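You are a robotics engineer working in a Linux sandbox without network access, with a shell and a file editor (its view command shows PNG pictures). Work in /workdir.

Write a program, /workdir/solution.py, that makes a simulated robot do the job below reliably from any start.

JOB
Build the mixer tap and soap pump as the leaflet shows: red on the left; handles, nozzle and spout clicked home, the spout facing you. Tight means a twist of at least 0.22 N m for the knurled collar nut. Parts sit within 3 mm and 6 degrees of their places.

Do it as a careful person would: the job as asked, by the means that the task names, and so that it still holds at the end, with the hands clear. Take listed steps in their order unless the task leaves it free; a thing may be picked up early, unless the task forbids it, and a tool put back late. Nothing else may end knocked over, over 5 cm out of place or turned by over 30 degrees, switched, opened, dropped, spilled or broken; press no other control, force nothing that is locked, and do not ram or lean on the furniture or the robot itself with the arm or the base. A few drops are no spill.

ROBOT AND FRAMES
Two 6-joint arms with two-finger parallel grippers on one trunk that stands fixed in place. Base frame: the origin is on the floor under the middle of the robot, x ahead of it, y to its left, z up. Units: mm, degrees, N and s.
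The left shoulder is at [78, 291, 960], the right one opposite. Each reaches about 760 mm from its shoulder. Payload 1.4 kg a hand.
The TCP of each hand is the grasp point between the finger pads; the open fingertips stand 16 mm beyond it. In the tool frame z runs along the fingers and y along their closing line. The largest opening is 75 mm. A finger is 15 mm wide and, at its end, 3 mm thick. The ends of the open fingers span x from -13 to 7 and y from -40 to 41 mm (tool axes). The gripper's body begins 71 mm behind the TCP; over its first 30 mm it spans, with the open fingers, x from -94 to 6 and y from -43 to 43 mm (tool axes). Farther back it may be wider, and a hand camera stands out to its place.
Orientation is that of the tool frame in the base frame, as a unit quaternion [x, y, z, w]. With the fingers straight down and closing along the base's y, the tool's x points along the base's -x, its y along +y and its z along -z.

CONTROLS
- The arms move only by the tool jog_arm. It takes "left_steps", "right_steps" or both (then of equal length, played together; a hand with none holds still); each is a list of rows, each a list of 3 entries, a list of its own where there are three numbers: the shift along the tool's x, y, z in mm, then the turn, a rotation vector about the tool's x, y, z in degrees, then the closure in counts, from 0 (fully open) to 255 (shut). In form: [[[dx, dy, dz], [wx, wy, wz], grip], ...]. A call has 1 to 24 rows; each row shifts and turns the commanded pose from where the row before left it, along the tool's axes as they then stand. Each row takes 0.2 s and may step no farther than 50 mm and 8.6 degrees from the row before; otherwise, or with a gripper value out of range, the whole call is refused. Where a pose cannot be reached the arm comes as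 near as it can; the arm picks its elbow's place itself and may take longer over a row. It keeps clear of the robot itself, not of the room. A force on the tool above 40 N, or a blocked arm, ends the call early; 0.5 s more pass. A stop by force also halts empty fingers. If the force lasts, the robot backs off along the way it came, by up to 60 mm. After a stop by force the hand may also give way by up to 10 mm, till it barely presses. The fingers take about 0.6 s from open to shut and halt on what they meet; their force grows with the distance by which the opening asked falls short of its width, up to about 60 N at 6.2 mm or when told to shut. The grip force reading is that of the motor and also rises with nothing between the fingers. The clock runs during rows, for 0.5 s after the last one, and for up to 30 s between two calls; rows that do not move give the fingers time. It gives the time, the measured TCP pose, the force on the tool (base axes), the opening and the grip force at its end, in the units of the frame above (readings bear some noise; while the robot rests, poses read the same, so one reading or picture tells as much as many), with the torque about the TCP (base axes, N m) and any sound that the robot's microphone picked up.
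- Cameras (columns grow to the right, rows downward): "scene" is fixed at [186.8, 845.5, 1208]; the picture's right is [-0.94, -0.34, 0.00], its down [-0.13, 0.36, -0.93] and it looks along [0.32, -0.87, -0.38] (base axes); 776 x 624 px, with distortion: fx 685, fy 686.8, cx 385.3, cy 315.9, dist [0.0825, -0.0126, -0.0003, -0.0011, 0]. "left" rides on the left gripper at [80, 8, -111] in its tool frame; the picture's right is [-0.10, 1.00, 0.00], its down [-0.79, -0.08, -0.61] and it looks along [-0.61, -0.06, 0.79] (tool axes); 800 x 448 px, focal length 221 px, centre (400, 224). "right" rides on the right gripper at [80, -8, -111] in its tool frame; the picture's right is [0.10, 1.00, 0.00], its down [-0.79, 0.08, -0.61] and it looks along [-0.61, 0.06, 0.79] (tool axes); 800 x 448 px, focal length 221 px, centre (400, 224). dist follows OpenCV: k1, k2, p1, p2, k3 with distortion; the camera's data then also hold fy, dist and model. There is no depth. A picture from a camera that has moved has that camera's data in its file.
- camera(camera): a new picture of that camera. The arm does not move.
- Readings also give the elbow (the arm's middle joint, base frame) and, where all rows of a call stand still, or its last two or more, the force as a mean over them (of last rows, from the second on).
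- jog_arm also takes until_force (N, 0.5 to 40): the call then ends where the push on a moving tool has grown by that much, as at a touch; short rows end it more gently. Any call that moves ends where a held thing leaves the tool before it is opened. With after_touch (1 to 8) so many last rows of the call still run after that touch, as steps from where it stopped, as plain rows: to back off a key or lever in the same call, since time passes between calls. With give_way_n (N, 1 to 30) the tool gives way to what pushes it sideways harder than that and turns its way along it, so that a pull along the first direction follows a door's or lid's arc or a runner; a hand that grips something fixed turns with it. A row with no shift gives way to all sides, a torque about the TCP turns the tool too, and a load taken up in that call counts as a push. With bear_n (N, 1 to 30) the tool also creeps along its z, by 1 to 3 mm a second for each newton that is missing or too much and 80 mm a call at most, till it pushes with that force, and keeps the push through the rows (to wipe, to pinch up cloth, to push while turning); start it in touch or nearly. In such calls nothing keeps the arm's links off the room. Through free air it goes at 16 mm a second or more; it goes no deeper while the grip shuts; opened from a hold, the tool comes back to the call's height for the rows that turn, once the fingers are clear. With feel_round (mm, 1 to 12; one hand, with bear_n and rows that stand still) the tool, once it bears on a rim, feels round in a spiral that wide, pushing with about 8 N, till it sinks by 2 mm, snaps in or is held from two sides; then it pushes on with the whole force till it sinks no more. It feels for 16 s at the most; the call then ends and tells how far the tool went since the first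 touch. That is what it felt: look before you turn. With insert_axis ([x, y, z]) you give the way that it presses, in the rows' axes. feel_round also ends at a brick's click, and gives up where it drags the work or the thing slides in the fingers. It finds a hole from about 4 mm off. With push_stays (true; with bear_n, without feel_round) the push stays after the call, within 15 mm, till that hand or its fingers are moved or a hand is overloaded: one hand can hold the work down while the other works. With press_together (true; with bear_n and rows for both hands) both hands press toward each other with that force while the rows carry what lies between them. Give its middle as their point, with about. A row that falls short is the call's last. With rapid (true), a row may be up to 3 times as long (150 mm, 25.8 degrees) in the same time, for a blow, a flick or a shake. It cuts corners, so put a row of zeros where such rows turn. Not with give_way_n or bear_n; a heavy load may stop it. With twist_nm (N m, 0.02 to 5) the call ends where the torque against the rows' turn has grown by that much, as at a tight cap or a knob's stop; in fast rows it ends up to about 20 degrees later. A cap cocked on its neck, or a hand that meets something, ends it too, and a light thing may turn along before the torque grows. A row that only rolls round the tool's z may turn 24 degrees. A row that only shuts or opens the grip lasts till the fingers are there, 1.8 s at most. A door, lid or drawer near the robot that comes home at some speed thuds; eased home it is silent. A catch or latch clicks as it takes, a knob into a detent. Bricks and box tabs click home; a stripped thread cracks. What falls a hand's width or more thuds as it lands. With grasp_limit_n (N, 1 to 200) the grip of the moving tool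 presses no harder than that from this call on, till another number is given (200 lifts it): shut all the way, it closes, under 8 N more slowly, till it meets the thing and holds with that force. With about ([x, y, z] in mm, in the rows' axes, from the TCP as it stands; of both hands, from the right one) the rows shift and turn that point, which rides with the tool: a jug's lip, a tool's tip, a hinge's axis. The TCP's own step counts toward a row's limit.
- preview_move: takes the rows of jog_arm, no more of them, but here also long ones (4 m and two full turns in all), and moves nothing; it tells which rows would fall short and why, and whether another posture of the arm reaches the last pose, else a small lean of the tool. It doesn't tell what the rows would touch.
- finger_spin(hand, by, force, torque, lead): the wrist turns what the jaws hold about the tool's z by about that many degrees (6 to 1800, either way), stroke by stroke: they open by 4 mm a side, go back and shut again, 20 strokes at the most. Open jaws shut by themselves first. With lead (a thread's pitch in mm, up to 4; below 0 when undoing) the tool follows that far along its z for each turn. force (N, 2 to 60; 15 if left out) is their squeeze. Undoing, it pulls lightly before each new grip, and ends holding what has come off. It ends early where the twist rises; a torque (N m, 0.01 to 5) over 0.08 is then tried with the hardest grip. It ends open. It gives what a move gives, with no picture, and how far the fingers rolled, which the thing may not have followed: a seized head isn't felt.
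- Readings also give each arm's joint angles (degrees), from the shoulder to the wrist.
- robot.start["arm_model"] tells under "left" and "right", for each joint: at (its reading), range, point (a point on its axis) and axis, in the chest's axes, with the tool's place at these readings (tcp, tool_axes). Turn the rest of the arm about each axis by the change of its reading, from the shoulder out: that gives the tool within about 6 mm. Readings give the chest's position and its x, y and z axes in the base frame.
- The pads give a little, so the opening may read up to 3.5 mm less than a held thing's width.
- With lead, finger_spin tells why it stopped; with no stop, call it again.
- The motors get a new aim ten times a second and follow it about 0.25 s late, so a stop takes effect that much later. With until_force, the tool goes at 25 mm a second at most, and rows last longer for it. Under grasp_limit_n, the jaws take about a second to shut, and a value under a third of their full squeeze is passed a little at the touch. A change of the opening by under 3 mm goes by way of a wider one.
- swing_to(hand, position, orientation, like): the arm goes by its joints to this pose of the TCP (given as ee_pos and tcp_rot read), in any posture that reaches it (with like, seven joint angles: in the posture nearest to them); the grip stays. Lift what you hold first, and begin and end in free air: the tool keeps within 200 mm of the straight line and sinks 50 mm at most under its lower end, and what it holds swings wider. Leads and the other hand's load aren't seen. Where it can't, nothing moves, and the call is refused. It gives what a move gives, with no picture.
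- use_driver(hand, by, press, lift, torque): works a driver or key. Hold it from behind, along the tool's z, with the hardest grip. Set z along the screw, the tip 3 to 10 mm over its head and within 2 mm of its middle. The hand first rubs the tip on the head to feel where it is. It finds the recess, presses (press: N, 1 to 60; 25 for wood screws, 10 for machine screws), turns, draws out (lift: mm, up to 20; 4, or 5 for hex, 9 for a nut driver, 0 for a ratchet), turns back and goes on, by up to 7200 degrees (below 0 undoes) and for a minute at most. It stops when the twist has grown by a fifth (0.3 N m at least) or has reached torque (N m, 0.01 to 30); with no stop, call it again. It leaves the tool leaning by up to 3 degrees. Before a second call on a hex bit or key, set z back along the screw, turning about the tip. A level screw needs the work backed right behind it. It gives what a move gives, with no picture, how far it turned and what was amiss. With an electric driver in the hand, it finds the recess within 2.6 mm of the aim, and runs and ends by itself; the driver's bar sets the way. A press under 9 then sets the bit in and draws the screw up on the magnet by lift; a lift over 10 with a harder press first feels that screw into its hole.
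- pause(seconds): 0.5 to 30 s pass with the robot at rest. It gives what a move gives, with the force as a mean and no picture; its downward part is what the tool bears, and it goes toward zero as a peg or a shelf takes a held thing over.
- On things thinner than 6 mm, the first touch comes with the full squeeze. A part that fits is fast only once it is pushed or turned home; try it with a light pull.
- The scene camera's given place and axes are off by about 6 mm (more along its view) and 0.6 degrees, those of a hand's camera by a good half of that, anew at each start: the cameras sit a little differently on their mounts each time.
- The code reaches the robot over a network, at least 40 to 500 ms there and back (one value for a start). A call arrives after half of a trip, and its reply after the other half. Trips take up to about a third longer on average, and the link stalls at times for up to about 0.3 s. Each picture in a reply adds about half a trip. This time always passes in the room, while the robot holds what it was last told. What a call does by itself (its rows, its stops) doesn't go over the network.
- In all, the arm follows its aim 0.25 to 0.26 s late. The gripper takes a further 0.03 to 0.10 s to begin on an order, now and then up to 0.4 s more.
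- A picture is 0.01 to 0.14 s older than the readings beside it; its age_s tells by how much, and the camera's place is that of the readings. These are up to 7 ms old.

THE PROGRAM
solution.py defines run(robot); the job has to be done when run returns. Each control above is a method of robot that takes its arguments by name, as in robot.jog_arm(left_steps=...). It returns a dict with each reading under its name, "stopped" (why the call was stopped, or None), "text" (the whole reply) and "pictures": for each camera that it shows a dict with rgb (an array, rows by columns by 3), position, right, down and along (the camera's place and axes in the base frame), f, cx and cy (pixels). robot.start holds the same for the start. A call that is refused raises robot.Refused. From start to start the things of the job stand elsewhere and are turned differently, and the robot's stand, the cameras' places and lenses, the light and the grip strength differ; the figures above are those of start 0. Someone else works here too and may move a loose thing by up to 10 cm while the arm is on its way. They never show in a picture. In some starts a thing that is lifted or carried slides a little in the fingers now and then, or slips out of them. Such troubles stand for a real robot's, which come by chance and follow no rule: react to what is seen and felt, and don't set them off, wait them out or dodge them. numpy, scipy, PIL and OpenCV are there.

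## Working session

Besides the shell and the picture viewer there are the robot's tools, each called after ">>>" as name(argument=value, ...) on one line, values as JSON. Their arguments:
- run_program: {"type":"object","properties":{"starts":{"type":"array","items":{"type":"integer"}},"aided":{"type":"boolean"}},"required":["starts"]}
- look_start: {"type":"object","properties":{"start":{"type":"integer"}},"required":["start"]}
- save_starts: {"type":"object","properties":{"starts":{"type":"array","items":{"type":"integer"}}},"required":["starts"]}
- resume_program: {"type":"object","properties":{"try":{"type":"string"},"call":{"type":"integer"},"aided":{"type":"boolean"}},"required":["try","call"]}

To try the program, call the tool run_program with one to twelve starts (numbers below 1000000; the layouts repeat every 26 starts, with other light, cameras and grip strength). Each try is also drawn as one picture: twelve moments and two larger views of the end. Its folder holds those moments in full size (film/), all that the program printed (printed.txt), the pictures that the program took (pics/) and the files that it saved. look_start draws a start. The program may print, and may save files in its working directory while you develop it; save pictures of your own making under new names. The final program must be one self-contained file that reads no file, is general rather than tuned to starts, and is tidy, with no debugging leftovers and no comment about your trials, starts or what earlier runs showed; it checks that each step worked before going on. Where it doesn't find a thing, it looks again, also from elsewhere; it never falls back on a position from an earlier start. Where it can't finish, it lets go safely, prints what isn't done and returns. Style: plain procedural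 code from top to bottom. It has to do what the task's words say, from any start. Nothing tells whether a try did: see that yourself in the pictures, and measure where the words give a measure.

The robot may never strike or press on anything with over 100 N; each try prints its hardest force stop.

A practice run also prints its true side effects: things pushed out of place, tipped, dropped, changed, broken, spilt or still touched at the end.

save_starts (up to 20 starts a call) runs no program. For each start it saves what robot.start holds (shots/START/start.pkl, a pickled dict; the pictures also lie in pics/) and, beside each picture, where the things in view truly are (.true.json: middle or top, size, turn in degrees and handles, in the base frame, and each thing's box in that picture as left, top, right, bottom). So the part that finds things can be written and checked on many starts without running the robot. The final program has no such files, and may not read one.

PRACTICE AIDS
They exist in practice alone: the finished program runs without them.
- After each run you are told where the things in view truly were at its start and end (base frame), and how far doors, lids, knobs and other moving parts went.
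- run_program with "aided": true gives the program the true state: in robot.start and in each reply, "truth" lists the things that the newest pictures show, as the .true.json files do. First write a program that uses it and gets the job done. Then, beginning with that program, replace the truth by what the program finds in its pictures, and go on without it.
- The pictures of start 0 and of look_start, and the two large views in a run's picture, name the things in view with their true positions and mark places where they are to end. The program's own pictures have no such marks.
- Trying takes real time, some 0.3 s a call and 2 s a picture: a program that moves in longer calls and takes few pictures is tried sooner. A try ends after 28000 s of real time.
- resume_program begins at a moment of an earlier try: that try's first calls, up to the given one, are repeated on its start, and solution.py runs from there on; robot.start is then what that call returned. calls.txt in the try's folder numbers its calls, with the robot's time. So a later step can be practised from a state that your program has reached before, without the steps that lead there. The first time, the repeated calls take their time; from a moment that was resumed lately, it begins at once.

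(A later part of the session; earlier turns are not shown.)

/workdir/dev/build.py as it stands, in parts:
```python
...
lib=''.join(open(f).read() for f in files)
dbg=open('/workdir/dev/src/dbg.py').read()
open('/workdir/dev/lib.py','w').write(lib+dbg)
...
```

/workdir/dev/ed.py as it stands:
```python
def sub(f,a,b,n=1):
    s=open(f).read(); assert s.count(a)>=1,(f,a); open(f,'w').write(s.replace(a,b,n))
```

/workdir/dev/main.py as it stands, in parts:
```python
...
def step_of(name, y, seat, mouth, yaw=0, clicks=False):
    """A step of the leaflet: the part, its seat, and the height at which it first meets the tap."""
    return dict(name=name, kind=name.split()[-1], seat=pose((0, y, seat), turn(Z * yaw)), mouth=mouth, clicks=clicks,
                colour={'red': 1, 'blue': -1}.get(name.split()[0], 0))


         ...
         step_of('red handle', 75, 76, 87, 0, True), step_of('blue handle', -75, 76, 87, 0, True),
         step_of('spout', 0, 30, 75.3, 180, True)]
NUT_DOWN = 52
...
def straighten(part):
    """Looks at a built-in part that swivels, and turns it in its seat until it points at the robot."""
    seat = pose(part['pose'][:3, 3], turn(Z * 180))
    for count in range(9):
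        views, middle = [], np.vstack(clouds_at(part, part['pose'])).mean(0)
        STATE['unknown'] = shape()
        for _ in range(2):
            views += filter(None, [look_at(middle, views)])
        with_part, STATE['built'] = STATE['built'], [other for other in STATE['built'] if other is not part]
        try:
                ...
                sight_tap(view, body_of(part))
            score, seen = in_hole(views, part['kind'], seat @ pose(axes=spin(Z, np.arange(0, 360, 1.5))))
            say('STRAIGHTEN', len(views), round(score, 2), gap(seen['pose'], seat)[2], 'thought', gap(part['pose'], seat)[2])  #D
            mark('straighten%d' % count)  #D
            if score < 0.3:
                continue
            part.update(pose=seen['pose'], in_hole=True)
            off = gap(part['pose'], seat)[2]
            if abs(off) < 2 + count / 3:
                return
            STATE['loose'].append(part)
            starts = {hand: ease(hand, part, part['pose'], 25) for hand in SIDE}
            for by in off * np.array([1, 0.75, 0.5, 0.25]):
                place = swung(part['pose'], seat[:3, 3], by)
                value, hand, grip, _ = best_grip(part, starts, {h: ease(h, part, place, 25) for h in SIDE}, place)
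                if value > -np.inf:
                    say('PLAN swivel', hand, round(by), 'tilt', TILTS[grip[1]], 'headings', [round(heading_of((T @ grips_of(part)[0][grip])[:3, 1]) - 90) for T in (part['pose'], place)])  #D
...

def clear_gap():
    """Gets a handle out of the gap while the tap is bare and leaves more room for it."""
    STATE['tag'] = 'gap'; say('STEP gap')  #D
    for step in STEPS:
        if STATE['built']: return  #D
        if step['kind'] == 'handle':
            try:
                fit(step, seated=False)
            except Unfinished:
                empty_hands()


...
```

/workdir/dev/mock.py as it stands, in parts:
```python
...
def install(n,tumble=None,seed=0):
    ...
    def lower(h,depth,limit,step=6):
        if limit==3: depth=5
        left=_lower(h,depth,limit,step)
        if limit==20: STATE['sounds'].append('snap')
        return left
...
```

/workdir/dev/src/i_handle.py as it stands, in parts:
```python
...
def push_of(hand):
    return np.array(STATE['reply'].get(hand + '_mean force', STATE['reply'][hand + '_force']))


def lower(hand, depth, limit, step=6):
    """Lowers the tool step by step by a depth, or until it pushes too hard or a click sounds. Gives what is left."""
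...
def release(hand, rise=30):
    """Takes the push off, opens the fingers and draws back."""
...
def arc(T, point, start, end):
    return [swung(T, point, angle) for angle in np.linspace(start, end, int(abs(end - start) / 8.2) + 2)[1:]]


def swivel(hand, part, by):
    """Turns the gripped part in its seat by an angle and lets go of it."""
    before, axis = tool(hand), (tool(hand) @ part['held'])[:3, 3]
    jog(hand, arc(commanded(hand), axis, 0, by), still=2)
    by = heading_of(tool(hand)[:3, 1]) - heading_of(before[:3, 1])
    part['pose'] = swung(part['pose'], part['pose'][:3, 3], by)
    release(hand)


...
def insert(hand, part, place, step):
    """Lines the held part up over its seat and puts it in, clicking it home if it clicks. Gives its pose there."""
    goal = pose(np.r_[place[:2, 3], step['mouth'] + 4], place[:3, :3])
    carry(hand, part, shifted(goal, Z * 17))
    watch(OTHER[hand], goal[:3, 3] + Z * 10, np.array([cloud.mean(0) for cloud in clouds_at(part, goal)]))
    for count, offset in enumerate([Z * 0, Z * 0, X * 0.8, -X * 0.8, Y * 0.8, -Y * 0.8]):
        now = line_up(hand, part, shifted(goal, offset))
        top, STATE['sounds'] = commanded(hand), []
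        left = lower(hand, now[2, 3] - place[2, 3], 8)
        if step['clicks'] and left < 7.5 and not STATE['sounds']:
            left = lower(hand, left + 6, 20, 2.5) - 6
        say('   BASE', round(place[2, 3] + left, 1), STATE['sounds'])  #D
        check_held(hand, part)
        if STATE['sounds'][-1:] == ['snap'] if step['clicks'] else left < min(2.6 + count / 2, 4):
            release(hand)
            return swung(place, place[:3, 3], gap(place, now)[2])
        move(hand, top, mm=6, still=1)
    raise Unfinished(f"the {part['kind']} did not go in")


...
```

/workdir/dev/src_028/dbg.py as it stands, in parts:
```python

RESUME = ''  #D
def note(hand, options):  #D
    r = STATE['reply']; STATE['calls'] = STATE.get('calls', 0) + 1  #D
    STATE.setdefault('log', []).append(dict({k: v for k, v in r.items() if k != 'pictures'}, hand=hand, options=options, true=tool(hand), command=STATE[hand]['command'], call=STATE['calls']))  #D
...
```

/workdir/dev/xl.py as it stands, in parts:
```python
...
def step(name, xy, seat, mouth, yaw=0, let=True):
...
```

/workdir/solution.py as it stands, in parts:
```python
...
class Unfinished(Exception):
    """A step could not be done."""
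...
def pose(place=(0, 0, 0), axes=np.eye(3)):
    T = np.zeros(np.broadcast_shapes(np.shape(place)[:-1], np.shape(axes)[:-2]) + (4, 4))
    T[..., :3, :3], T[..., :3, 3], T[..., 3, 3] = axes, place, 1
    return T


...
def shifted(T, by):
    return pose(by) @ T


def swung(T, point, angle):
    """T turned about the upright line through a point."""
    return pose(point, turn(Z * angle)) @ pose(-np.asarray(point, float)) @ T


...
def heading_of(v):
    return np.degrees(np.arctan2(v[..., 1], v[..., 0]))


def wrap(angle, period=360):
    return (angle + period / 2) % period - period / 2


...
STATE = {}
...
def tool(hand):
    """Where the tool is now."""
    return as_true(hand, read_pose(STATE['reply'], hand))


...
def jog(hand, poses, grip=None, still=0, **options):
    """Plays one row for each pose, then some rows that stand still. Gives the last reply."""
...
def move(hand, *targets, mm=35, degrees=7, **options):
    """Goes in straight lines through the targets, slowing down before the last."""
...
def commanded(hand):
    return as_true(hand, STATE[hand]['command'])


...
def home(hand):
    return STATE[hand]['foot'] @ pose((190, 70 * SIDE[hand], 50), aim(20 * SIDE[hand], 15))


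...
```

```bash
cd /workdir/dev; export OMP_NUM_THREADS=1; cat > /tmp/e1.py <<'EOF'
from ed import sub
sub('src/i_handle.py', '''def swivel(hand, part, by):
    """Turns the gripped part in its seat by an angle and lets go of it."""
    before, axis = tool(hand), (tool(hand) @ part['held'])[:3, 3]
    jog(hand, arc(commanded(hand), axis, 0, by), still=2)
    by = heading_of(tool(hand)[:3, 1]) - heading_of(before[:3, 1])
    part['pose'] = swung(part['pose'], part['pose'][:3, 3], by)
    release(hand)
''', '''def clicked():
    return STATE['sounds'][-1:] == ['snap']


def push_home(hand, depth, clicks):
    """Lowers the held part by a depth, and pushes on if it has yet to click. Gives what is left of the depth."""
    left = lower(hand, depth, 8)
    return lower(hand, left + 6, 20, 2.5) - 6 if clicks and left < 7.5 and not clicked() else left


def swivel(hand, part, by, clicks):
    """Raises the gripped part a little in its seat, turns it by an angle, lowers it or clicks it home, and lets go."""
    before, axis, free = tool(hand), (tool(hand) @ part['held'])[:3, 3], False
    for _ in range(12):
        move(hand, shifted(commanded(hand), Z * 3.5), still=2)
        free = tool(hand)[2, 3] > before[2, 3] + 3.5 and push_of(hand)[2] > -5.5
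        if free or push_of(hand)[2] < -30:
            break
    for _ in range(2 if free else 0):
        rest = wrap(by + heading_of(before[:3, 1]) - heading_of(tool(hand)[:3, 1]))
        jog(hand, arc(commanded(hand), axis, 0, rest), still=2)
    turned_by = heading_of(tool(hand)[:3, 1]) - heading_of(before[:3, 1])
    part['pose'] = swung(part['pose'], part['pose'][:3, 3], turned_by)
    push_home(hand, tool(hand)[2, 3] - before[2, 3], clicks and free)
    release(hand)
    if not free:
        raise Unfinished(f"the {part['kind']} is fast in its seat")
''')
sub('src/i_handle.py', '''    """Lines the held part up over its seat and puts it in, clicking it home if it clicks. Gives its pose there."""
    goal = pose(np.r_[place[:2, 3], step['mouth'] + 4], place[:3, :3])
''', '''    """Lines the held part up over its seat and puts it in, clicking it home if it clicks. Gives its pose there.

    The spout is left loose, since it swivels only until it has clicked.
    """
    goal, clicks = pose(np.r_[place[:2, 3], step['mouth'] + 4], place[:3, :3]), step['clicks'] and part['kind'] != 'spout'
''')
sub('src/i_handle.py', '''        left = lower(hand, now[2, 3] - place[2, 3], 8)
        if step['clicks'] and left < 7.5 and not STATE['sounds']:
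            left = lower(hand, left + 6, 20, 2.5) - 6
''', '''        left = push_home(hand, now[2, 3] - place[2, 3], clicks)
''')
sub('src/i_handle.py', '''        if STATE['sounds'][-1:] == ['snap'] if step['clicks'] else left < min(2.6 + count / 2, 4):''',
 '''        if clicked() or not clicks and left < min(2.6 + count / 2, 4):''')
sub('main.py', "step_of('spout', 0, 30, 75.3, 180, True)", "step_of('spout', 0, 32.5, 75.3, 180, True)")
sub('main.py', '''    """Looks at a built-in part that swivels, and turns it in its seat until it points at the robot."""''',
 '''    """Looks at a part that swivels, and turns it in its seat until it points at the robot and has clicked home."""''')
sub('main.py', "if abs(off) < 2 + count / 3:", "if abs(off) < 2.2 + count / 3 and clicked():")
sub('main.py', "swivel(hand, part, by)", "swivel(hand, part, by, by == off)")
sub('main.py', "        clear_gap()\n", "        if ONLY: to_do = [s for s in to_do if s['kind'] in ONLY]; STATE['built'] = []  #D\n        if not ONLY or 'handle' in ONLY:  #D\n         clear_gap()  #D\n        if False:  #D\n            pass  #D\n        @CLEAR@\n")
s = open('main.py').read()
s = s.replace("        if ONLY: to_do = [s for s in to_do if s['kind'] in ONLY]; STATE['built'] = []  #D\n        if not ONLY or 'handle' in ONLY:  #D\n         clear_gap()  #D\n        if False:  #D\n            pass  #D\n        @CLEAR@\n", "        if ONLY: to_do = [s for s in to_do if s['kind'] in ONLY]  #D\n        clear_gap()\n")
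s = s.replace("        if STATE['built']: return  #D", "        if STATE['built'] or ONLY: return  #D")
open('main.py', 'w').write(s)
sub('src/dbg.py', "RESUME = ''  #D\n", "RESUME = ''  #D\nONLY = ()  #D\n")
sub('mock.py', "        if limit==20: STATE['sounds'].append('snap')", "        if limit==20: STATE['sounds'].append('snap')")
EOF
PYTHONPATH=. python3 /tmp/e1.py; sh mk.sh; SKIP=13 PLAN=1 python3 mock.py plain 2 7 11 | cut -c1-200; sed -i "s|^ONLY = ()|ONLY = ('bush', 'ring', 'spout')|" /workdir/solution.py; grep -n "^ONLY\|^RESUME" /workdir/solution.py
```

```text
===== 2 The mixer tap and the soap pump are built. robot time 331 calls 78 cpu 13 longest 2.3
   PLAN spout right True [ -26. -290.  -59.] -> [ 0.   0.  32.5] hold 0 tilt 40 headings [-40, 40] lean 0
   STRAIGHTEN 2 1 139.99999999999997 thought 139.99999999999997
   PLAN swivel right 105 tilt 60 headings [-30, 75]
   STRAIGHTEN 2 1 34.99999999999998 thought 34.99999999999998
   PLAN swivel right 35 tilt 60 headings [45, 80]
   STRAIGHTEN 2 1 1.1384252924070157e-14 thought 1.1384252924070157e-14
   ! spout SELF grasp 1 2.9
   ! spout SELF release 1 3.7
===== 7 The mixer tap and the soap pump are built. robot time 334 calls 80 cpu 12 longest 2.4
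   PLAN spout right True [ -26. -290.  -59.] -> [ 0.   0.  32.5] hold 0 tilt 40 headings [-40, 40] lean 0
   STRAIGHTEN 2 1 140.00000000000003 thought 140.00000000000003
   PLAN swivel right 105 tilt 60 headings [-30, 75]
   STRAIGHTEN 2 1 35.00000000000005 thought 35.00000000000005
   PLAN swivel right 35 tilt 60 headings [45, 80]
   STRAIGHTEN 2 1 4.815803332750904e-14 thought 4.815803332750904e-14
   ! spout SELF grasp 1 2.9
   ! spout SELF release 1 3.7
===== 11 The mixer tap and the soap pump are built. robot time 340 calls 79 cpu 15 longest 1.7
   PLAN spout right True [ -26. -290.  -59.] -> [ 0.   0.  32.5] hold 0 tilt 40 headings [-40, 30] lean 0
   STRAIGHTEN 2 1 149.99999999999997 thought 149.99999999999997
   PLAN swivel right 112 tilt 55 headings [-20, -268]
   STRAIGHTEN 2 1 37.50000000000006 thought 37.50000000000006
   PLAN swivel right 38 tilt 60 headings [42, 80]
   STRAIGHTEN 2 1 -1.977352036783613e-14 thought -1.977352036783613e-14
   ! spout SELF grasp 1 2.9
   ! spout SELF release 1 3.7
1886:RESUME = ''  #D
1887:ONLY = ('bush', 'ring', 'spout')  #D
```

>>> run_program(starts=[63,61,67,62])

```text
start 63: the program ran to its end; ended at 570 s after 285 calls; force stops 0; side effects: none; picture: runs/030_start63/film.png
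truly, at the start (base frame, mm): red tap cartridge middle [417.0, 112.0, 755.0], turned -66.0 degrees; valve shroud middle [531.0, 230.0, 742.0], turned -78.0 degrees; blue tap cartridge middle [380.0, 172.0, 755.0], turned -123.0 degrees; valve shroud middle [514.0, 77.0, 742.0], turned -63.0 degrees; spout bush middle [354.0, -497.0, 747.0], turned -100.0 degrees; spout trim ring middle [419.0, -472.0, 736.0], turned -89.0 degrees; soap pump flange middle [370.0, -375.0, 760.0], turned -90.0 degrees; soap pump middle [440.0, -375.0, 778.0], turned -90.0 degrees; knurled collar nut middle [417.0, 238.0, 737.0], turned -91.0 degrees; red cross handle middle [645.0, 228.0, 744.0], turned -48.0 degrees; knurled collar nut middle [403.0, 13.0, 737.0], turned -103.0 degrees; blue cross handle middle [634.0, 95.0, 744.0], turned -43.0 degrees; swivel spout middle [559.0, -413.0, 842.0], turned 50.0 degrees; soap nozzle middle [530.0, -508.0, 742.0], turned 96.0 degrees
truly, at the end (base frame, mm): red tap cartridge middle [417.0, 112.0, 755.0], turned -66.0 degrees; valve shroud middle [531.0, 230.0, 742.0], turned -78.0 degrees; blue tap cartridge middle [380.0, 172.0, 755.0], turned -123.0 degrees; valve shroud middle [514.0, 77.0, 742.0], turned -63.0 degrees; spout trim ring middle [540.0, -84.0, 863.0], turned -37.0 degrees; soap pump flange middle [370.0, -375.0, 760.0], turned -90.0 degrees; soap pump middle [440.0, -375.0, 778.0], turned -90.0 degrees; knurled collar nut middle [417.0, 238.0, 737.0], turned -91.0 degrees; red cross handle middle [645.0, 228.0, 744.0], turned -48.0 degrees; knurled collar nut middle [403.0, 13.0, 737.0], turned -103.0 degrees; blue cross handle middle [634.0, 95.0, 744.0], turned -43.0 degrees; swivel spout middle [486.0, -84.0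, 937.0], turned -91.0 degrees; soap nozzle middle [530.0, -508.0, 742.0], turned 96.0 degrees; concrete sample middle [380.0, -675.0, 738.0], turned -87.0 degrees
The mixer tap and the soap pump are built.

start 61: the program ran to its end; ended at 440 s after 232 calls; force stops 0; side effects: none; picture: runs/030_start61/film.png
truly, at the start (base frame, mm): red tap cartridge middle [369.0, 316.0, 755.0], turned -70.0 degrees; valve shroud middle [480.0, 281.0, 742.0], turned -84.0 degrees; blue tap cartridge middle [376.0, 142.0, 755.0], turned -121.0 degrees; valve shroud middle [543.0, 191.0, 742.0], turned -114.0 degrees; spout bush middle [339.0, -330.0, 747.0], turned -102.0 degrees; spout trim ring middle [411.0, -402.0, 736.0], turned -75.0 degrees; soap pump flange middle [370.0, -275.0, 760.0], turned -90.0 degrees; soap pump middle [440.0, -275.0, 778.0], turned -90.0 degrees; knurled collar nut middle [424.0, 354.0, 737.0], turned -84.0 degrees; red cross handle middle [572.0, 305.0, 744.0], turned -80.0 degrees; knurled collar nut middle [410.0, 212.0, 737.0], turned -91.0 degrees; blue cross handle middle [644.0, 205.0, 744.0], turned -41.0 degrees; swivel spout middle [559.0, -313.0, 842.0], turned 50.0 degrees; soap nozzle middle [516.0, -413.0, 742.0], turned 72.0 degrees
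truly, at the end (base frame, mm): red tap cartridge middle [369.0, 316.0, 755.0], turned -70.0 degrees; valve shroud middle [480.0, 281.0, 742.0], turned -84.0 degrees; blue tap cartridge middle [376.0, 142.0, 755.0], turned -121.0 degrees; valve shroud middle [543.0, 191.0, 742.0], turned -114.0 degrees; spout trim ring middle [542.0, 16.0, 865.0], turned -15.0 degrees; soap pump flange middle [370.0, -275.0, 760.0], turned -90.0 degrees; soap pump middle [440.0, -275.0, 778.0], turned -90.0 degrees; knurled collar nut middle [424.0, 354.0, 737.0], turned -84.0 degrees; red cross handle middle [572.0, 305.0, 744.0], turned -80.0 degrees; knurled collar nut middle [410.0, 212.0, 737.0], turned -91.0 degrees; blue cross handle middle [644.0, 205.0, 744.0], turned -41.0 degrees; swivel spout middle [599.0, 49.0, 930.0], turned 120.0 degrees; soap nozzle middle [516.0, -413.0, 742.0], turned 72.0 degrees; concrete sample middle [380.0, -575.0, 738.0], turned -87.0 degrees; oak sample middle [490.0, -575.0, 738.0], turned -94.0 degrees
Stopped: the spout was not where it had been. Not done: spout

start 67: the program ran to its end; ended at 574 s after 290 calls; force stops 1, the hardest at 41 N; side effects: none; picture: runs/030_start67/film.png
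truly, at the start (base frame, mm): red tap cartridge middle [405.0, 377.0, 755.0], turned -72.0 degrees; valve shroud middle [488.0, 282.0, 742.0], turned -86.0 degrees; blue tap cartridge middle [399.0, 219.0, 755.0], turned -77.0 degrees; valve shroud middle [496.0, 205.0, 742.0], turned -93.0 degrees; spout bush middle [357.0, -347.0, 747.0], turned -71.0 degrees; spout trim ring middle [437.0, -414.0, 736.0], turned -90.0 degrees; soap pump flange middle [370.0, -275.0, 760.0], turned -90.0 degrees; soap pump middle [440.0, -275.0, 778.0], turned -90.0 degrees; knurled collar nut middle [406.0, 305.0, 737.0], turned -93.0 degrees; red cross handle middle [588.0, 344.0, 744.0], turned -41.0 degrees; knurled collar nut middle [411.0, 136.0, 737.0], turned -110.0 degrees; swivel spout middle [559.0, -313.0, 842.0], turned 50.0 degrees; soap nozzle middle [591.0, -437.0, 742.0], turned 77.0 degrees
truly, at the end (base frame, mm): red tap cartridge middle [405.0, 377.0, 755.0], turned -72.0 degrees; valve shroud middle [488.0, 282.0, 742.0], turned -86.0 degrees; blue tap cartridge middle [399.0, 219.0, 755.0], turned -77.0 degrees; valve shroud middle [496.0, 205.0, 742.0], turned -93.0 degrees; spout trim ring middle [540.0, 14.0, 863.0], turned -39.0 degrees; soap pump flange middle [370.0, -275.0, 760.0], turned -90.0 degrees; soap pump middle [440.0, -275.0, 778.0], turned -90.0 degrees; knurled collar nut middle [406.0, 305.0, 737.0], turned -93.0 degrees; knurled collar nut middle [411.0, 136.0, 737.0], turned -110.0 degrees; blue cross handle middle [590.0, 207.0, 744.0], turned -46.0 degrees; swivel spout middle [486.0, 18.0, 937.0], turned -93.0 degrees; soap nozzle middle [591.0, -437.0, 742.0], turned 77.0 degrees; concrete sample middle [380.0, -575.0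, 738.0], turned -87.0 degrees; oak sample middle [490.0, -575.0, 738.0], turned -94.0 degrees
The mixer tap and the soap pump are built.

start 62: the program ran to its end; ended at 566 s after 286 calls; force stops 0; side effects: none; picture: runs/030_start62/film.png
truly, at the start (base frame, mm): red tap cartridge middle [359.0, 356.0, 755.0], turned -82.0 degrees; valve shroud middle [358.0, 167.0, 742.0], turned -62.0 degrees; blue tap cartridge middle [406.0, 93.0, 755.0], turned -98.0 degrees; valve shroud middle [504.0, 210.0, 742.0], turned -117.0 degrees; spout bush middle [462.0, -376.0, 747.0], turned -95.0 degrees; spout trim ring middle [407.0, -399.0, 736.0], turned -89.0 degrees; soap pump flange middle [370.0, -275.0, 760.0], turned -90.0 degrees; soap pump middle [440.0, -275.0, 778.0], turned -90.0 degrees; knurled collar nut middle [427.0, 342.0, 737.0], turned -78.0 degrees; red cross handle middle [575.0, 314.0, 744.0], turned -75.0 degrees; knurled collar nut middle [340.0, 90.0, 737.0], turned -113.0 degrees; blue cross handle middle [613.0, 206.0, 744.0], turned -19.0 degrees; swivel spout middle [559.0, -313.0, 842.0], turned 50.0 degrees; soap nozzle middle [591.0, -420.0, 742.0], turned 50.0 degrees
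truly, at the end (base frame, mm): valve shroud middle [358.0, 167.0, 742.0], turned -62.0 degrees; blue tap cartridge middle [406.0, 93.0, 755.0], turned -98.0 degrees; valve shroud middle [504.0, 210.0, 742.0], turned -117.0 degrees; spout trim ring middle [541.0, 16.0, 863.0], turned -31.0 degrees; soap pump flange middle [370.0, -275.0, 760.0], turned -90.0 degrees; soap pump middle [440.0, -275.0, 778.0], turned -90.0 degrees; knurled collar nut middle [427.0, 342.0, 737.0], turned -78.0 degrees; red cross handle middle [575.0, 314.0, 744.0], turned -75.0 degrees; knurled collar nut middle [340.0, 90.0, 737.0], turned -113.0 degrees; blue cross handle middle [613.0, 206.0, 744.0], turned -19.0 degrees; swivel spout middle [486.0, 16.0, 937.0], turned -91.0 degrees; soap nozzle middle [591.0, -420.0, 742.0], turned 50.0 degrees; concrete sample middle [380.0, -575.0, 738.0], turned -87.0 degrees; oak sample middle [490.0, -575.0, 738.0], turned -94.0 degrees
truly, parts that move: brown mailer left lid wing turns from 90 (shut) to 0 (open) degrees: 0 at the start, 0 to 0 on the way, 0 at the end
The mixer tap and the soap pump are built.
```

```bash
cd /workdir/dev; for s in 63 61 67 62; do echo == $s; awk '/^STEP spout$/{f=1} f' /workdir/runs/030_start$s/log.txt | grep -E "PLAN|STRAIGHTEN|MISHAP|FAILED|BASE|seen|leant|heard|force|locate" | cut -c1-190; done
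```

```text
== 63
PLAN spout right True [ -27.29 -290.02  -59.02] -> [ 0.   0.  32.5] hold 0 tilt 40 headings [-40, 30] lean 0
   locate spout [-0.    2.9  -1.78] 0.62
   locate spout [-0.   -1.93  0.2 ] 0.56
   BASE 32.4 []
   seen spout -2 [0.3  0.29 0.28 0.29 0.29 0.28 0.27 0.28 0.28 0.26 0.25 0.24 0.23 0.21 0.2 ]
STRAIGHTEN 2 0.4 139.50000000000003 thought 149.97830723661815
PLAN swivel right 140 tilt 65 headings [-40, -260]
   locate spout [-0.    4.92 -4.  ] 0.13
MISHAP the spout was not where it had been 206
STRAIGHTEN 2 0.42 139.50000000000003 thought 139.50000000000003
PLAN swivel right 140 tilt 65 headings [-40, -260]
   locate spout [-0.    6.15 -3.21] 0.15
MISHAP the spout was not where it had been 217
STRAIGHTEN 2 0.43 138.00000000000003 thought 139.50000000000003
PLAN swivel right 138 tilt 60 headings [-48, -270]
   locate spout [-0.   -2.46  5.84] 0.29
   locate spout [ 0.    6.01 -2.08] 0.25
  244 r 485.5 [ -3.  -12.6 131.4] h90 t58.3 lag [ 2.6 -3.4 -6.8] F [2.54, -0.83, 0.01] M [0.09, 0.15, 0.06] w 17.2 59.0   heard: snap
STRAIGHTEN 2 0.79 13.499999999999993 thought -0.1363636722990761
PLAN swivel right 13 tilt 60 headings [66, 80]
   locate spout [-0.   -0.43  3.36] 0.45
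   locate spout [-0.    0.22 -2.09] 0.52
  267 r 535.0 [ -4.   -4.3 142.4] h67 t59.6 lag [2.8 0.7 0.3] F [-0.05, 0.15, -1.45] M [-0.01, -0.1, 0.01] w 17.5 58.5   heard: pop
  268 r 536.2 [ -4.1  -4.9 143.2] h67 t59.3 lag [5.4 0.7 1.1] F [2.36, 0.87, -9.27] M [1.6, -0.66, 0.26] w 17.5 58.6   heard: snap
  269 r 537.4 [ -3.5  -4.8 146.8] h67 t59.2 lag [5.2 0.2 1.4] F [0.23, 0.29, -4.28] M [-0.04, -0.12, 0.02] w 17.5 59.0   heard: pop
  274 r 545.0 [ -1.3  -4.9 141.6] h84 t59.7 lag [-0.   0.2 -1.9] F [-3.24, -3.49, 3.83] M [-0.14, -0.5, -0.19] w 17.5 59.1   heard: snap
STRAIGHTEN 2 0.72 0.0 thought 0.18226312994716953
== 61
PLAN spout right True [ -23.89 -290.36  -59.  ] -> [ 0.   0.  32.5] hold 0 tilt 45 headings [-41, 30] lean 0
   locate spout [-0.    6.28 -0.59] 0.56
   locate spout [-0.   -0.32 -4.75] 0.56
   BASE 32.0 []
   seen spout -2 [0.27 0.25 0.25 0.24 0.24 0.22 0.22 0.23 0.22 0.17 0.17 0.16 0.14 0.12 0.13]
STRAIGHTEN 2 0.48 140.99999999999997 thought 148.5010804279568
PLAN swivel right 106 tilt 60 headings [-21, 85]
   locate spout [ 0.    1.59 -1.12] 0.23
   locate spout [ 0.   -1.16  5.41] 0.2
MISHAP the spout was not where it had been 209
STRAIGHTEN 2 0.42 139.50000000000003 thought 140.99996688285316
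PLAN swivel right 105 tilt 60 headings [-20, 85]
   locate spout [ 0.   -3.24  0.55] 0.21
MISHAP the spout was not where it had been 220
STRAIGHTEN 2 0.43 144.00000000000003 thought 139.50000000000003
PLAN swivel right 108 tilt 60 headings [-24, 84]
   locate spout [0.   5.18 5.33] 0.21
FAILED the spout was not where it had been 
== 67
PLAN spout right True [ -27.24 -290.18  -59.01] -> [ 0.   0.  32.5] hold 0 tilt 40 headings [-40, 40] lean 0
   locate spout [-0.    2.87 -4.11] 0.68
   locate spout [ 0.   -3.66  2.12] 0.67
  167 r 333.2 [ -26.  -292.9   48.3] h-41 t37.1 lag [34.4 -0.7 42.5] F [-0.3, 0.2, -0.8] M [-0.01, 0.1, 0.01] w 16.9 57.1  stopped in row 4 (right hand): the force on the tool passed its lim
   BASE 33.0 []
   seen spout -2 [0.29 0.26 0.23 0.25 0.25 0.25 0.25 0.24 0.24 0.21 0.19 0.19 0.19 0.18 0.17]
STRAIGHTEN 2 0.42 154.5 thought 139.71355167090502
PLAN swivel right 116 tilt 55 headings [-24, -269]
   locate spout [0.   3.63 4.51] 0.25
   locate spout [-0.   -2.52 -0.85] 0.23
STRAIGHTEN 2 0.4 41.99999999999999 thought 38.569610943221676
PLAN swivel right 42 tilt 60 headings [38, 80]
   locate spout [ 0.   -1.79  4.22] 0.3
   locate spout [ 0.   -6.21 -1.38] 0.28
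  251 r 486.8 [ -4.3  -4.4 130.4] h80 t59.7 lag [-5.2 -0.4 -2.1] F [-1.89, -2.33, -0.12] M [0.54, -0.33, -0.02] w 17.3 57.3   heard: snap | stops so far: 1, the hardest at 41 N
STRAIGHTEN 2 0.71 -3.0000000000000004 thought -0.21107849702874895
PLAN swivel left -3 tilt 60 headings [-77, -80]
   locate spout [ 0.   -0.22  2.  ] 0.58
   locate spout [ 0.   -0.81  0.65] 0.52
  275 l 540.7 [ -3.7   8.9 140.4] h-77 t59.5 lag [ 4.3 -1.   0.4] F [-0.17, -0.18, -1.97] M [-0.02, -0.05, -0.03] w 17.2 56.5   heard: pop | stops so far: 1, the hardest at 41 N
  280 l 548.2 [ -3.3   9.  137.3] h-82 t59.8 lag [-0.6 -1.3 -2.4] F [-4.78, 5.19, 2.62] M [-0.24, -0.4, 0.07] w 17.2 57.4   heard: snap | stops so far: 1, the hardest at 41 N
STRAIGHTEN 2 0.76 3.000000000000032 thought -0.28873962451759344
== 62
PLAN spout right True [ -27.72 -290.37  -59.01] -> [ 0.   0.  32.5] hold 0 tilt 40 headings [-40, 40] lean 0
   locate spout [ 0.    0.89 -3.99] 0.59
   locate spout [-0.    1.92 -1.72] 0.62
   BASE 33.0 []
   seen spout 4 [0.33 0.32 0.33 0.33 0.33 0.32 0.34 0.32 0.32 0.29 0.28 0.28 0.28 0.26 0.23]
STRAIGHTEN 2 0.49 138.00000000000003 thought 137.1624180382032
PLAN swivel right 104 tilt 60 headings [-28, 76]
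   locate spout [-0.   -3.66  2.02] 0.27
   locate spout [ 0.   -0.52 -1.42] 0.23
STRAIGHTEN 2 0.52 27.000000000000025 thought 34.4333359415927
PLAN swivel right 27 tilt 60 headings [53, 80]
   locate spout [ 0.   -3.12  3.42] 0.26
   locate spout [ 0.   -2.59 -0.11] 0.24
  245 r 475.4 [ -6.2  -2.6 131. ] h81 t59.8 lag [-0.4  5.1  1.2] F [-3.46, -2.94, 2.01] M [0.09, -0.54, -0.18] w 17.1 49.7   heard: snap
STRAIGHTEN 2 0.77 13.499999999999993 thought -0.006003364122153279
PLAN swivel right 13 tilt 60 headings [66, 80]
   locate spout [ 0.   -0.66  4.12] 0.52
   locate spout [ 0.   -0.01 -0.4 ] 0.52
  270 r 528.8 [ -5.4  -5.3 147.6] h67 t59.8 lag [ 4.2  0.3 -2. ] F [-0.04, -0.06, -2.88] M [-0.02, -0.13, 0.04] w 17.5 49.9   heard: pop
  275 r 536.7 [ -4.4  -3.1 140.7] h84 t59.8 lag [ 0.3  2.4 -2.5] F [-2.86, -3.08, 2.68] M [-0.05, -0.48, -0.2] w 17.5 50.4   heard: snap
STRAIGHTEN 2 0.77 0.0 thought 0.3052854436038255
```

```bash
cd /workdir/dev; awk '/^STEP spout$/{f=1} f' /workdir/runs/030_start67/log.txt | sed -n 6,26p | cut -c1-420; for s in 63 62; do echo; awk '/^STEP spout$/{f=1} f' /workdir/runs/030_start$s/log.txt | sed -n 11,20p | cut -c1-200; done; echo;  grep -A14 "^PLAN swivel right 13 " /workdir/runs/030_start62/log.txt | tail -1;  grep -E "^  2(6[3-9]|7[0-8]) " /workdir/runs/030_start62/log.txt | cut -c1-170
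```

```text
  157 r 318.7 [ -23.9 -292.5  170.6] h-40 t27.9 lag [ 0.8  0.4 -0.8] F [-1.0, 0.8, -0.6] M [0.03, -0.02, -0.03] w 43.5 0.0   
  158 r 319.8 [ -23.9 -292.6  170.8] h-40 t27.9 lag [ 0.7  0.3 -0.9] F [-0.47, -0.14, -0.5] M [0.0, 0.0, 0.02] w 43.5 0.0   
   locate spout [-0.    2.87 -4.11] 0.68
   travel [ -55.31 -268.28   94.76] (7, array([28., 30.]), np.float64(26.0), np.float64(178.0))
  160 r 322.1 [ -55.8 -267.8   95.8] h-40 t37.6 lag [-0.1 -0.  -1.2] F [1.0, 0.6, 0.0] M [0.05, 0.03, 0.02] w 43.5 0.1   
  161 r 324.4 [ -43.  -279.    75.5] h-40 t38.4 lag [-1.  -0.3 -2.3] F [-0.05, -0.12, 0.44] M [-0.01, 0.03, -0.02] w 43.5 0.0   
   locate spout [ 0.   -3.66  2.12] 0.67
  163 r 326.9 [ -25.8 -292.8   43.1] h-40 t37.8 lag [ 0.1  0.3 -2.8] F [-1.41, -0.4, 0.58] M [0.05, -0.03, 0.01] w 43.5 0.1   
  164 r 329.7 [ -25.6 -294.2   42.8] h-40 t37.8 lag [-0.6 -0.7 -2. ] F [-0.86, 0.21, 1.16] M [0.05, -0.08, -0.03] w 17.8 6.2 {'grasp_limit_n': 7}  
  165 r 330.8 [ -25.7 -294.4   42.8] h-40 t37.9 lag [-0.7 -1.  -1.9] F [-0.17, 0.53, 2.82] M [0.01, -0.02, -0.02] w 17.4 21.5 {'grasp_limit_n': 25}  
  166 r 331.9 [ -25.7 -293.8   42.8] h-40 t37.9 lag [-0.3 -0.5 -2.2] F [-1.07, 0.11, 2.48] M [-0.02, -0.04, -0.07] w 16.9 57.1 {'grasp_limit_n': 200}  
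  167 r 333.2 [ -26.  -292.9   48.3] h-41 t37.1 lag [34.4 -0.7 42.5] F [-0.3, 0.2, -0.8] M [-0.01, 0.1, 0.01] w 16.9 57.1  stopped in row 4 (right hand): the force on the tool passed its limit at 41 N (the readings are from after the stop); the commanded pose is now the measured one stops so far: 1, the hardest at 41 N | stopped in row 4 (right hand): the force on the tool passed its limit at 41 N (the readings are f
   travel [ -4.5  -3.7 200. ] (18, array([-7., 24.]), np.float64(-9.0), np.float64(211.0))
  168 r 338.0 [ -8.5  -4.5 196.6] h40 t38.6 lag [5.  1.9 0.3] F [-3.0, -1.7, -2.9] M [-0.04, 0.05, -0.03] w 16.9 57.3   stops so far: 1, the hardest at 41 N
   watch 0.77 [-171.88  189.79  225.45] 36
   travel [-37.29 181.2  220.19] (18, array([44., 44.]), np.float64(44.0), np.float64(220.0))
  169 l 341.3 [-37.7 181.6 219.8] h0 t50.1 lag [ 0.6  0.5 -0.1] F [-0.7, -0.2, -0.9] M [-0.01, -0.01, -0.01] w 0.2 43.6   stops so far: 1, the hardest at 41 N
  170 l 342.4 [-37.7 181.5 220. ] h0 t50.1 lag [ 0.4  0.3 -0.2] F [-0.68, 0.43, -0.36] M [0.02, -0.01, 0.02] w 0.2 43.6   stops so far: 1, the hardest at 41 N
  171 r 344.5 [ -7.9  -5.1 186.1] h40 t38.5 lag [5.2 1.1 0.8] F [-1.01, -0.4, -2.49] M [-0.07, 0.04, 0.01] w 16.9 57.1   stops so far: 1, the hardest at 41 N
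   tap right [ 0.45 -0.04 -0.15  1.78  0.13 -0.28] 0.59
   tap left [-0.06 -0.02 -0.1   0.27 -1.73 -0.31] 0.62

  157 r 317.6 [ -44.  -277.2   74.6] h-40 t38.0 lag [-0.3 -1.4 -1.8] F [0.35, -0.15, 0.36] M [0.02, 0.01, 0.0] w 43.5 0.0   
   locate spout [-0.   -1.93  0.2 ] 0.56
  159 r 319.8 [ -27.1 -291.4   43.2] h-40 t37.9 lag [ 1.2 -2.2 -1.3] F [-0.84, 0.16, 0.34] M [0.01, -0.01, 0.0] w 43.5 0.0   
  160 r 323.1 [ -26.2 -292.8   43.8] h-40 t38.1 lag [-0.4 -2.7 -0.7] F [-0.09, 0.34, 1.14] M [0.04, 0.07, -0.05] w 17.7 6.3 {'grasp_limit_n': 7}  
  161 r 324.1 [ -26.  -291.8   43.5] h-40 t38.2 lag [ 0.2 -1.8 -0.8] F [-0.85, 0.34, 1.52] M [0.02, 0.05, -0.01] w 17.5 21.6 {'grasp_limit_n': 25}  
  162 r 325.1 [ -26.  -291.9   43.5] h-40 t38.2 lag [ 0.1 -1.9 -0.8] F [-0.5, 0.33, 2.17] M [0.04, 0.04, -0.02] w 17.2 59.3 {'grasp_limit_n': 200}  
  163 r 327.1 [ -29.1 -290.8  100.8] h-40 t36.8 lag [ 5.7 -3.1  1. ] F [-0.8, 0.2, -2.4] M [0.05, 0.02, -0.05] w 17.2 59.5   
   travel [ -4.33  -2.46 199.46] (17, array([14., 24.]), np.float64(14.0), np.float64(213.0))
  164 r 331.5 [ -5.9  -4.9 199.1] h30 t40.1 lag [ 2.1 -1.3 -1.6] F [-0.9, -0.3, -2.4] M [-0.02, 0.05, 0.02] w 17.2 59.5   
   watch 0.77 [-137.25  216.16  225.45] 36

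  146 r 301.6 [ -45.6 -280.5   73.1] h-40 t37.8 lag [-0.2 -1.6 -0.1] F [-0.94, 0.03, 0.26] M [-0.04, 0.02, -0.01] w 43.4 0.1   
   locate spout [-0.    1.92 -1.72] 0.62
  148 r 303.9 [ -28.6 -292.5   46.4] h-40 t38.0 lag [ 0.1 -1.1  0.1] F [-0.33, 0.01, 0.23] M [0.02, 0.01, -0.03] w 43.4 0.1   
  149 r 306.7 [ -28.7 -292.6   46.3] h-41 t38.0 lag [ 0.2 -1.3  0.1] F [-0.4, -0.06, 0.4] M [0.09, 0.0, -0.03] w 17.8 7.5 {'grasp_limit_n': 7}  
  150 r 307.8 [ -28.7 -291.7   46.3] h-41 t38.1 lag [ 0.7 -0.6 -0.1] F [-1.11, -0.04, -0.1] M [0.08, 0.02, 0.01] w 17.5 23.6 {'grasp_limit_n': 25}  
  151 r 308.9 [ -28.5 -292.2   46.3] h-41 t38.0 lag [ 0.3 -0.9  0.2] F [-1.65, -0.34, 0.13] M [0.05, -0.1, -0.02] w 17.2 50.0 {'grasp_limit_n': 200}  
  152 r 310.9 [ -32.7 -291.4  104.4] h-41 t37.0 lag [ 5.6 -2.9  0.9] F [0.5, 0.0, -3.9] M [0.04, 0.05, -0.01] w 17.2 49.8   
   travel [ -4.35  -3.6  200.05] (17, array([17., 24.]), np.float64(17.0), np.float64(214.0))
  153 r 315.4 [ -6.6  -8.7 200.1] h40 t39.3 lag [ 3.7 -2.3 -3.4] F [-2.4, -1.4, -2.4] M [-0.07, 0.09, -0.04] w 17.2 49.6   
   watch 0.76 [-172.04  189.65  225.45] 36

  267 r 525.0 [ -8.3  -3.3 141. ] h70 t61.6 lag [ 0.3  3.6 -3.3] F [-5.94, -13.31, -7.54] M [2.77, -1.16, 0.98] w 17.5 50.8   
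  263 r 520.1 [-13.1  -2.3 138.7] h71 t61.3 lag [-3.5  8.2 -6.3] F [-9.23, -17.63, 4.67] M [1.72, -1.2, 0.64] w 28.2 5.1 {'grasp_limit_n': 7}  
  264 r 521.4 [ -8.5  -3.3 139.8] h70 t61.6 lag [-4.7  3.7 -6.2] F [-8.73, -16.06, 4.06] M [1.27, -1.02, 0.38] w 17.8 25.5 {'grasp_limit_n': 25}  
  265 r 522.4 [ -8.5  -3.  139. ] h70 t61.6 lag [-4.2  3.8 -5.6] F [-8.92, -16.02, 3.95] M [1.22, -0.66, 0.82] w 17.5 49.9 {'grasp_limit_n': 200}  
  266 r 523.7 [ -8.6  -3.1 140.1] h71 t61.6 lag [-2.   3.9 -4.5] F [-7.84, -15.11, -2.13] M [2.15, -1.11, 0.76] w 17.5 50.5   
  267 r 525.0 [ -8.3  -3.3 141. ] h70 t61.6 lag [ 0.3  3.6 -3.3] F [-5.94, -13.31, -7.54] M [2.77, -1.16, 0.98] w 17.5 50.8   
  268 r 526.2 [ -5.5  -3.3 142. ] h67 t60.1 lag [ 2.1  1.  -1.1] F [0.01, 0.71, -3.5] M [1.02, -0.42, 0.02] w 17.5 50.4   
  269 r 527.5 [ -5.5  -3.6 142.8] h67 t60.2 lag [ 4.6  0.9 -0.1] F [0.15, -0.41, -9.53] M [1.33, -0.64, 0.26] w 17.5 49.2   
  270 r 528.8 [ -5.4  -5.3 147.6] h67 t59.8 lag [ 4.2  0.3 -2. ] F [-0.04, -0.06, -2.88] M [-0.02, -0.13, 0.04] w 17.5 49.9   heard: pop
  271 r 530.5 [ -2.9  -4.8 148. ] h83 t59.2 lag [ 3.9  0.7 -2.3] F [-1.49, -0.41, -1.57] M [-0.04, -0.08, -0.01] w 17.5 50.2   
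  272 r 531.7 [ -2.4  -5.  148.3] h84 t59.2 lag [ 3.8  0.4 -2.6] F [-1.98, -0.04, -2.01] M [-0.02, -0.07, 0.0] w 17.5 50.3   
  273 r 533.4 [ -2.8  -4.5 146. ] h84 t59.1 lag [ 2.4  0.8 -2.7] F [0.06, 0.27, -1.37] M [-0.02, -0.06, -0.01] w 17.5 49.4   
  274 r 535.1 [ -2.9  -3.8 142.3] h84 t59.4 lag [ 2.3  0.8 -2.1] F [1.13, -0.38, 1.53] M [-0.08, -0.02, -0.06] w 17.5 50.0   
  275 r 536.7 [ -4.4  -3.1 140.7] h84 t59.8 lag [ 0.3  2.4 -2.5] F [-2.86, -3.08, 2.68] M [-0.05, -0.48, -0.2] w 17.5 50.4   heard: snap
  276 r 538.0 [ -2.7  -5.3 141.3] h85 t60.2 lag [ 0.8  0.5 -4.6] F [-2.29, -5.21, 0.59] M [0.53, -0.22, 0.21] w 31.6 0.4   
  277 r 540.3 [ -5.  -34.3 158.5] h84 t60.0 lag [ 0.6  0.1 -0.9] F [1.53, 0.4, -0.07] M [0.0, 0.0, 0.0] w 31.5 0.0   
  278 r 546.3 [-291.4 -387.9  204.7] h-21 t15.0 lag [-0.7 -0.8  2.1] F [0.1, 0.6, 0.0] M [0.01, 0.0, -0.01] w 31.5 0.1   
```

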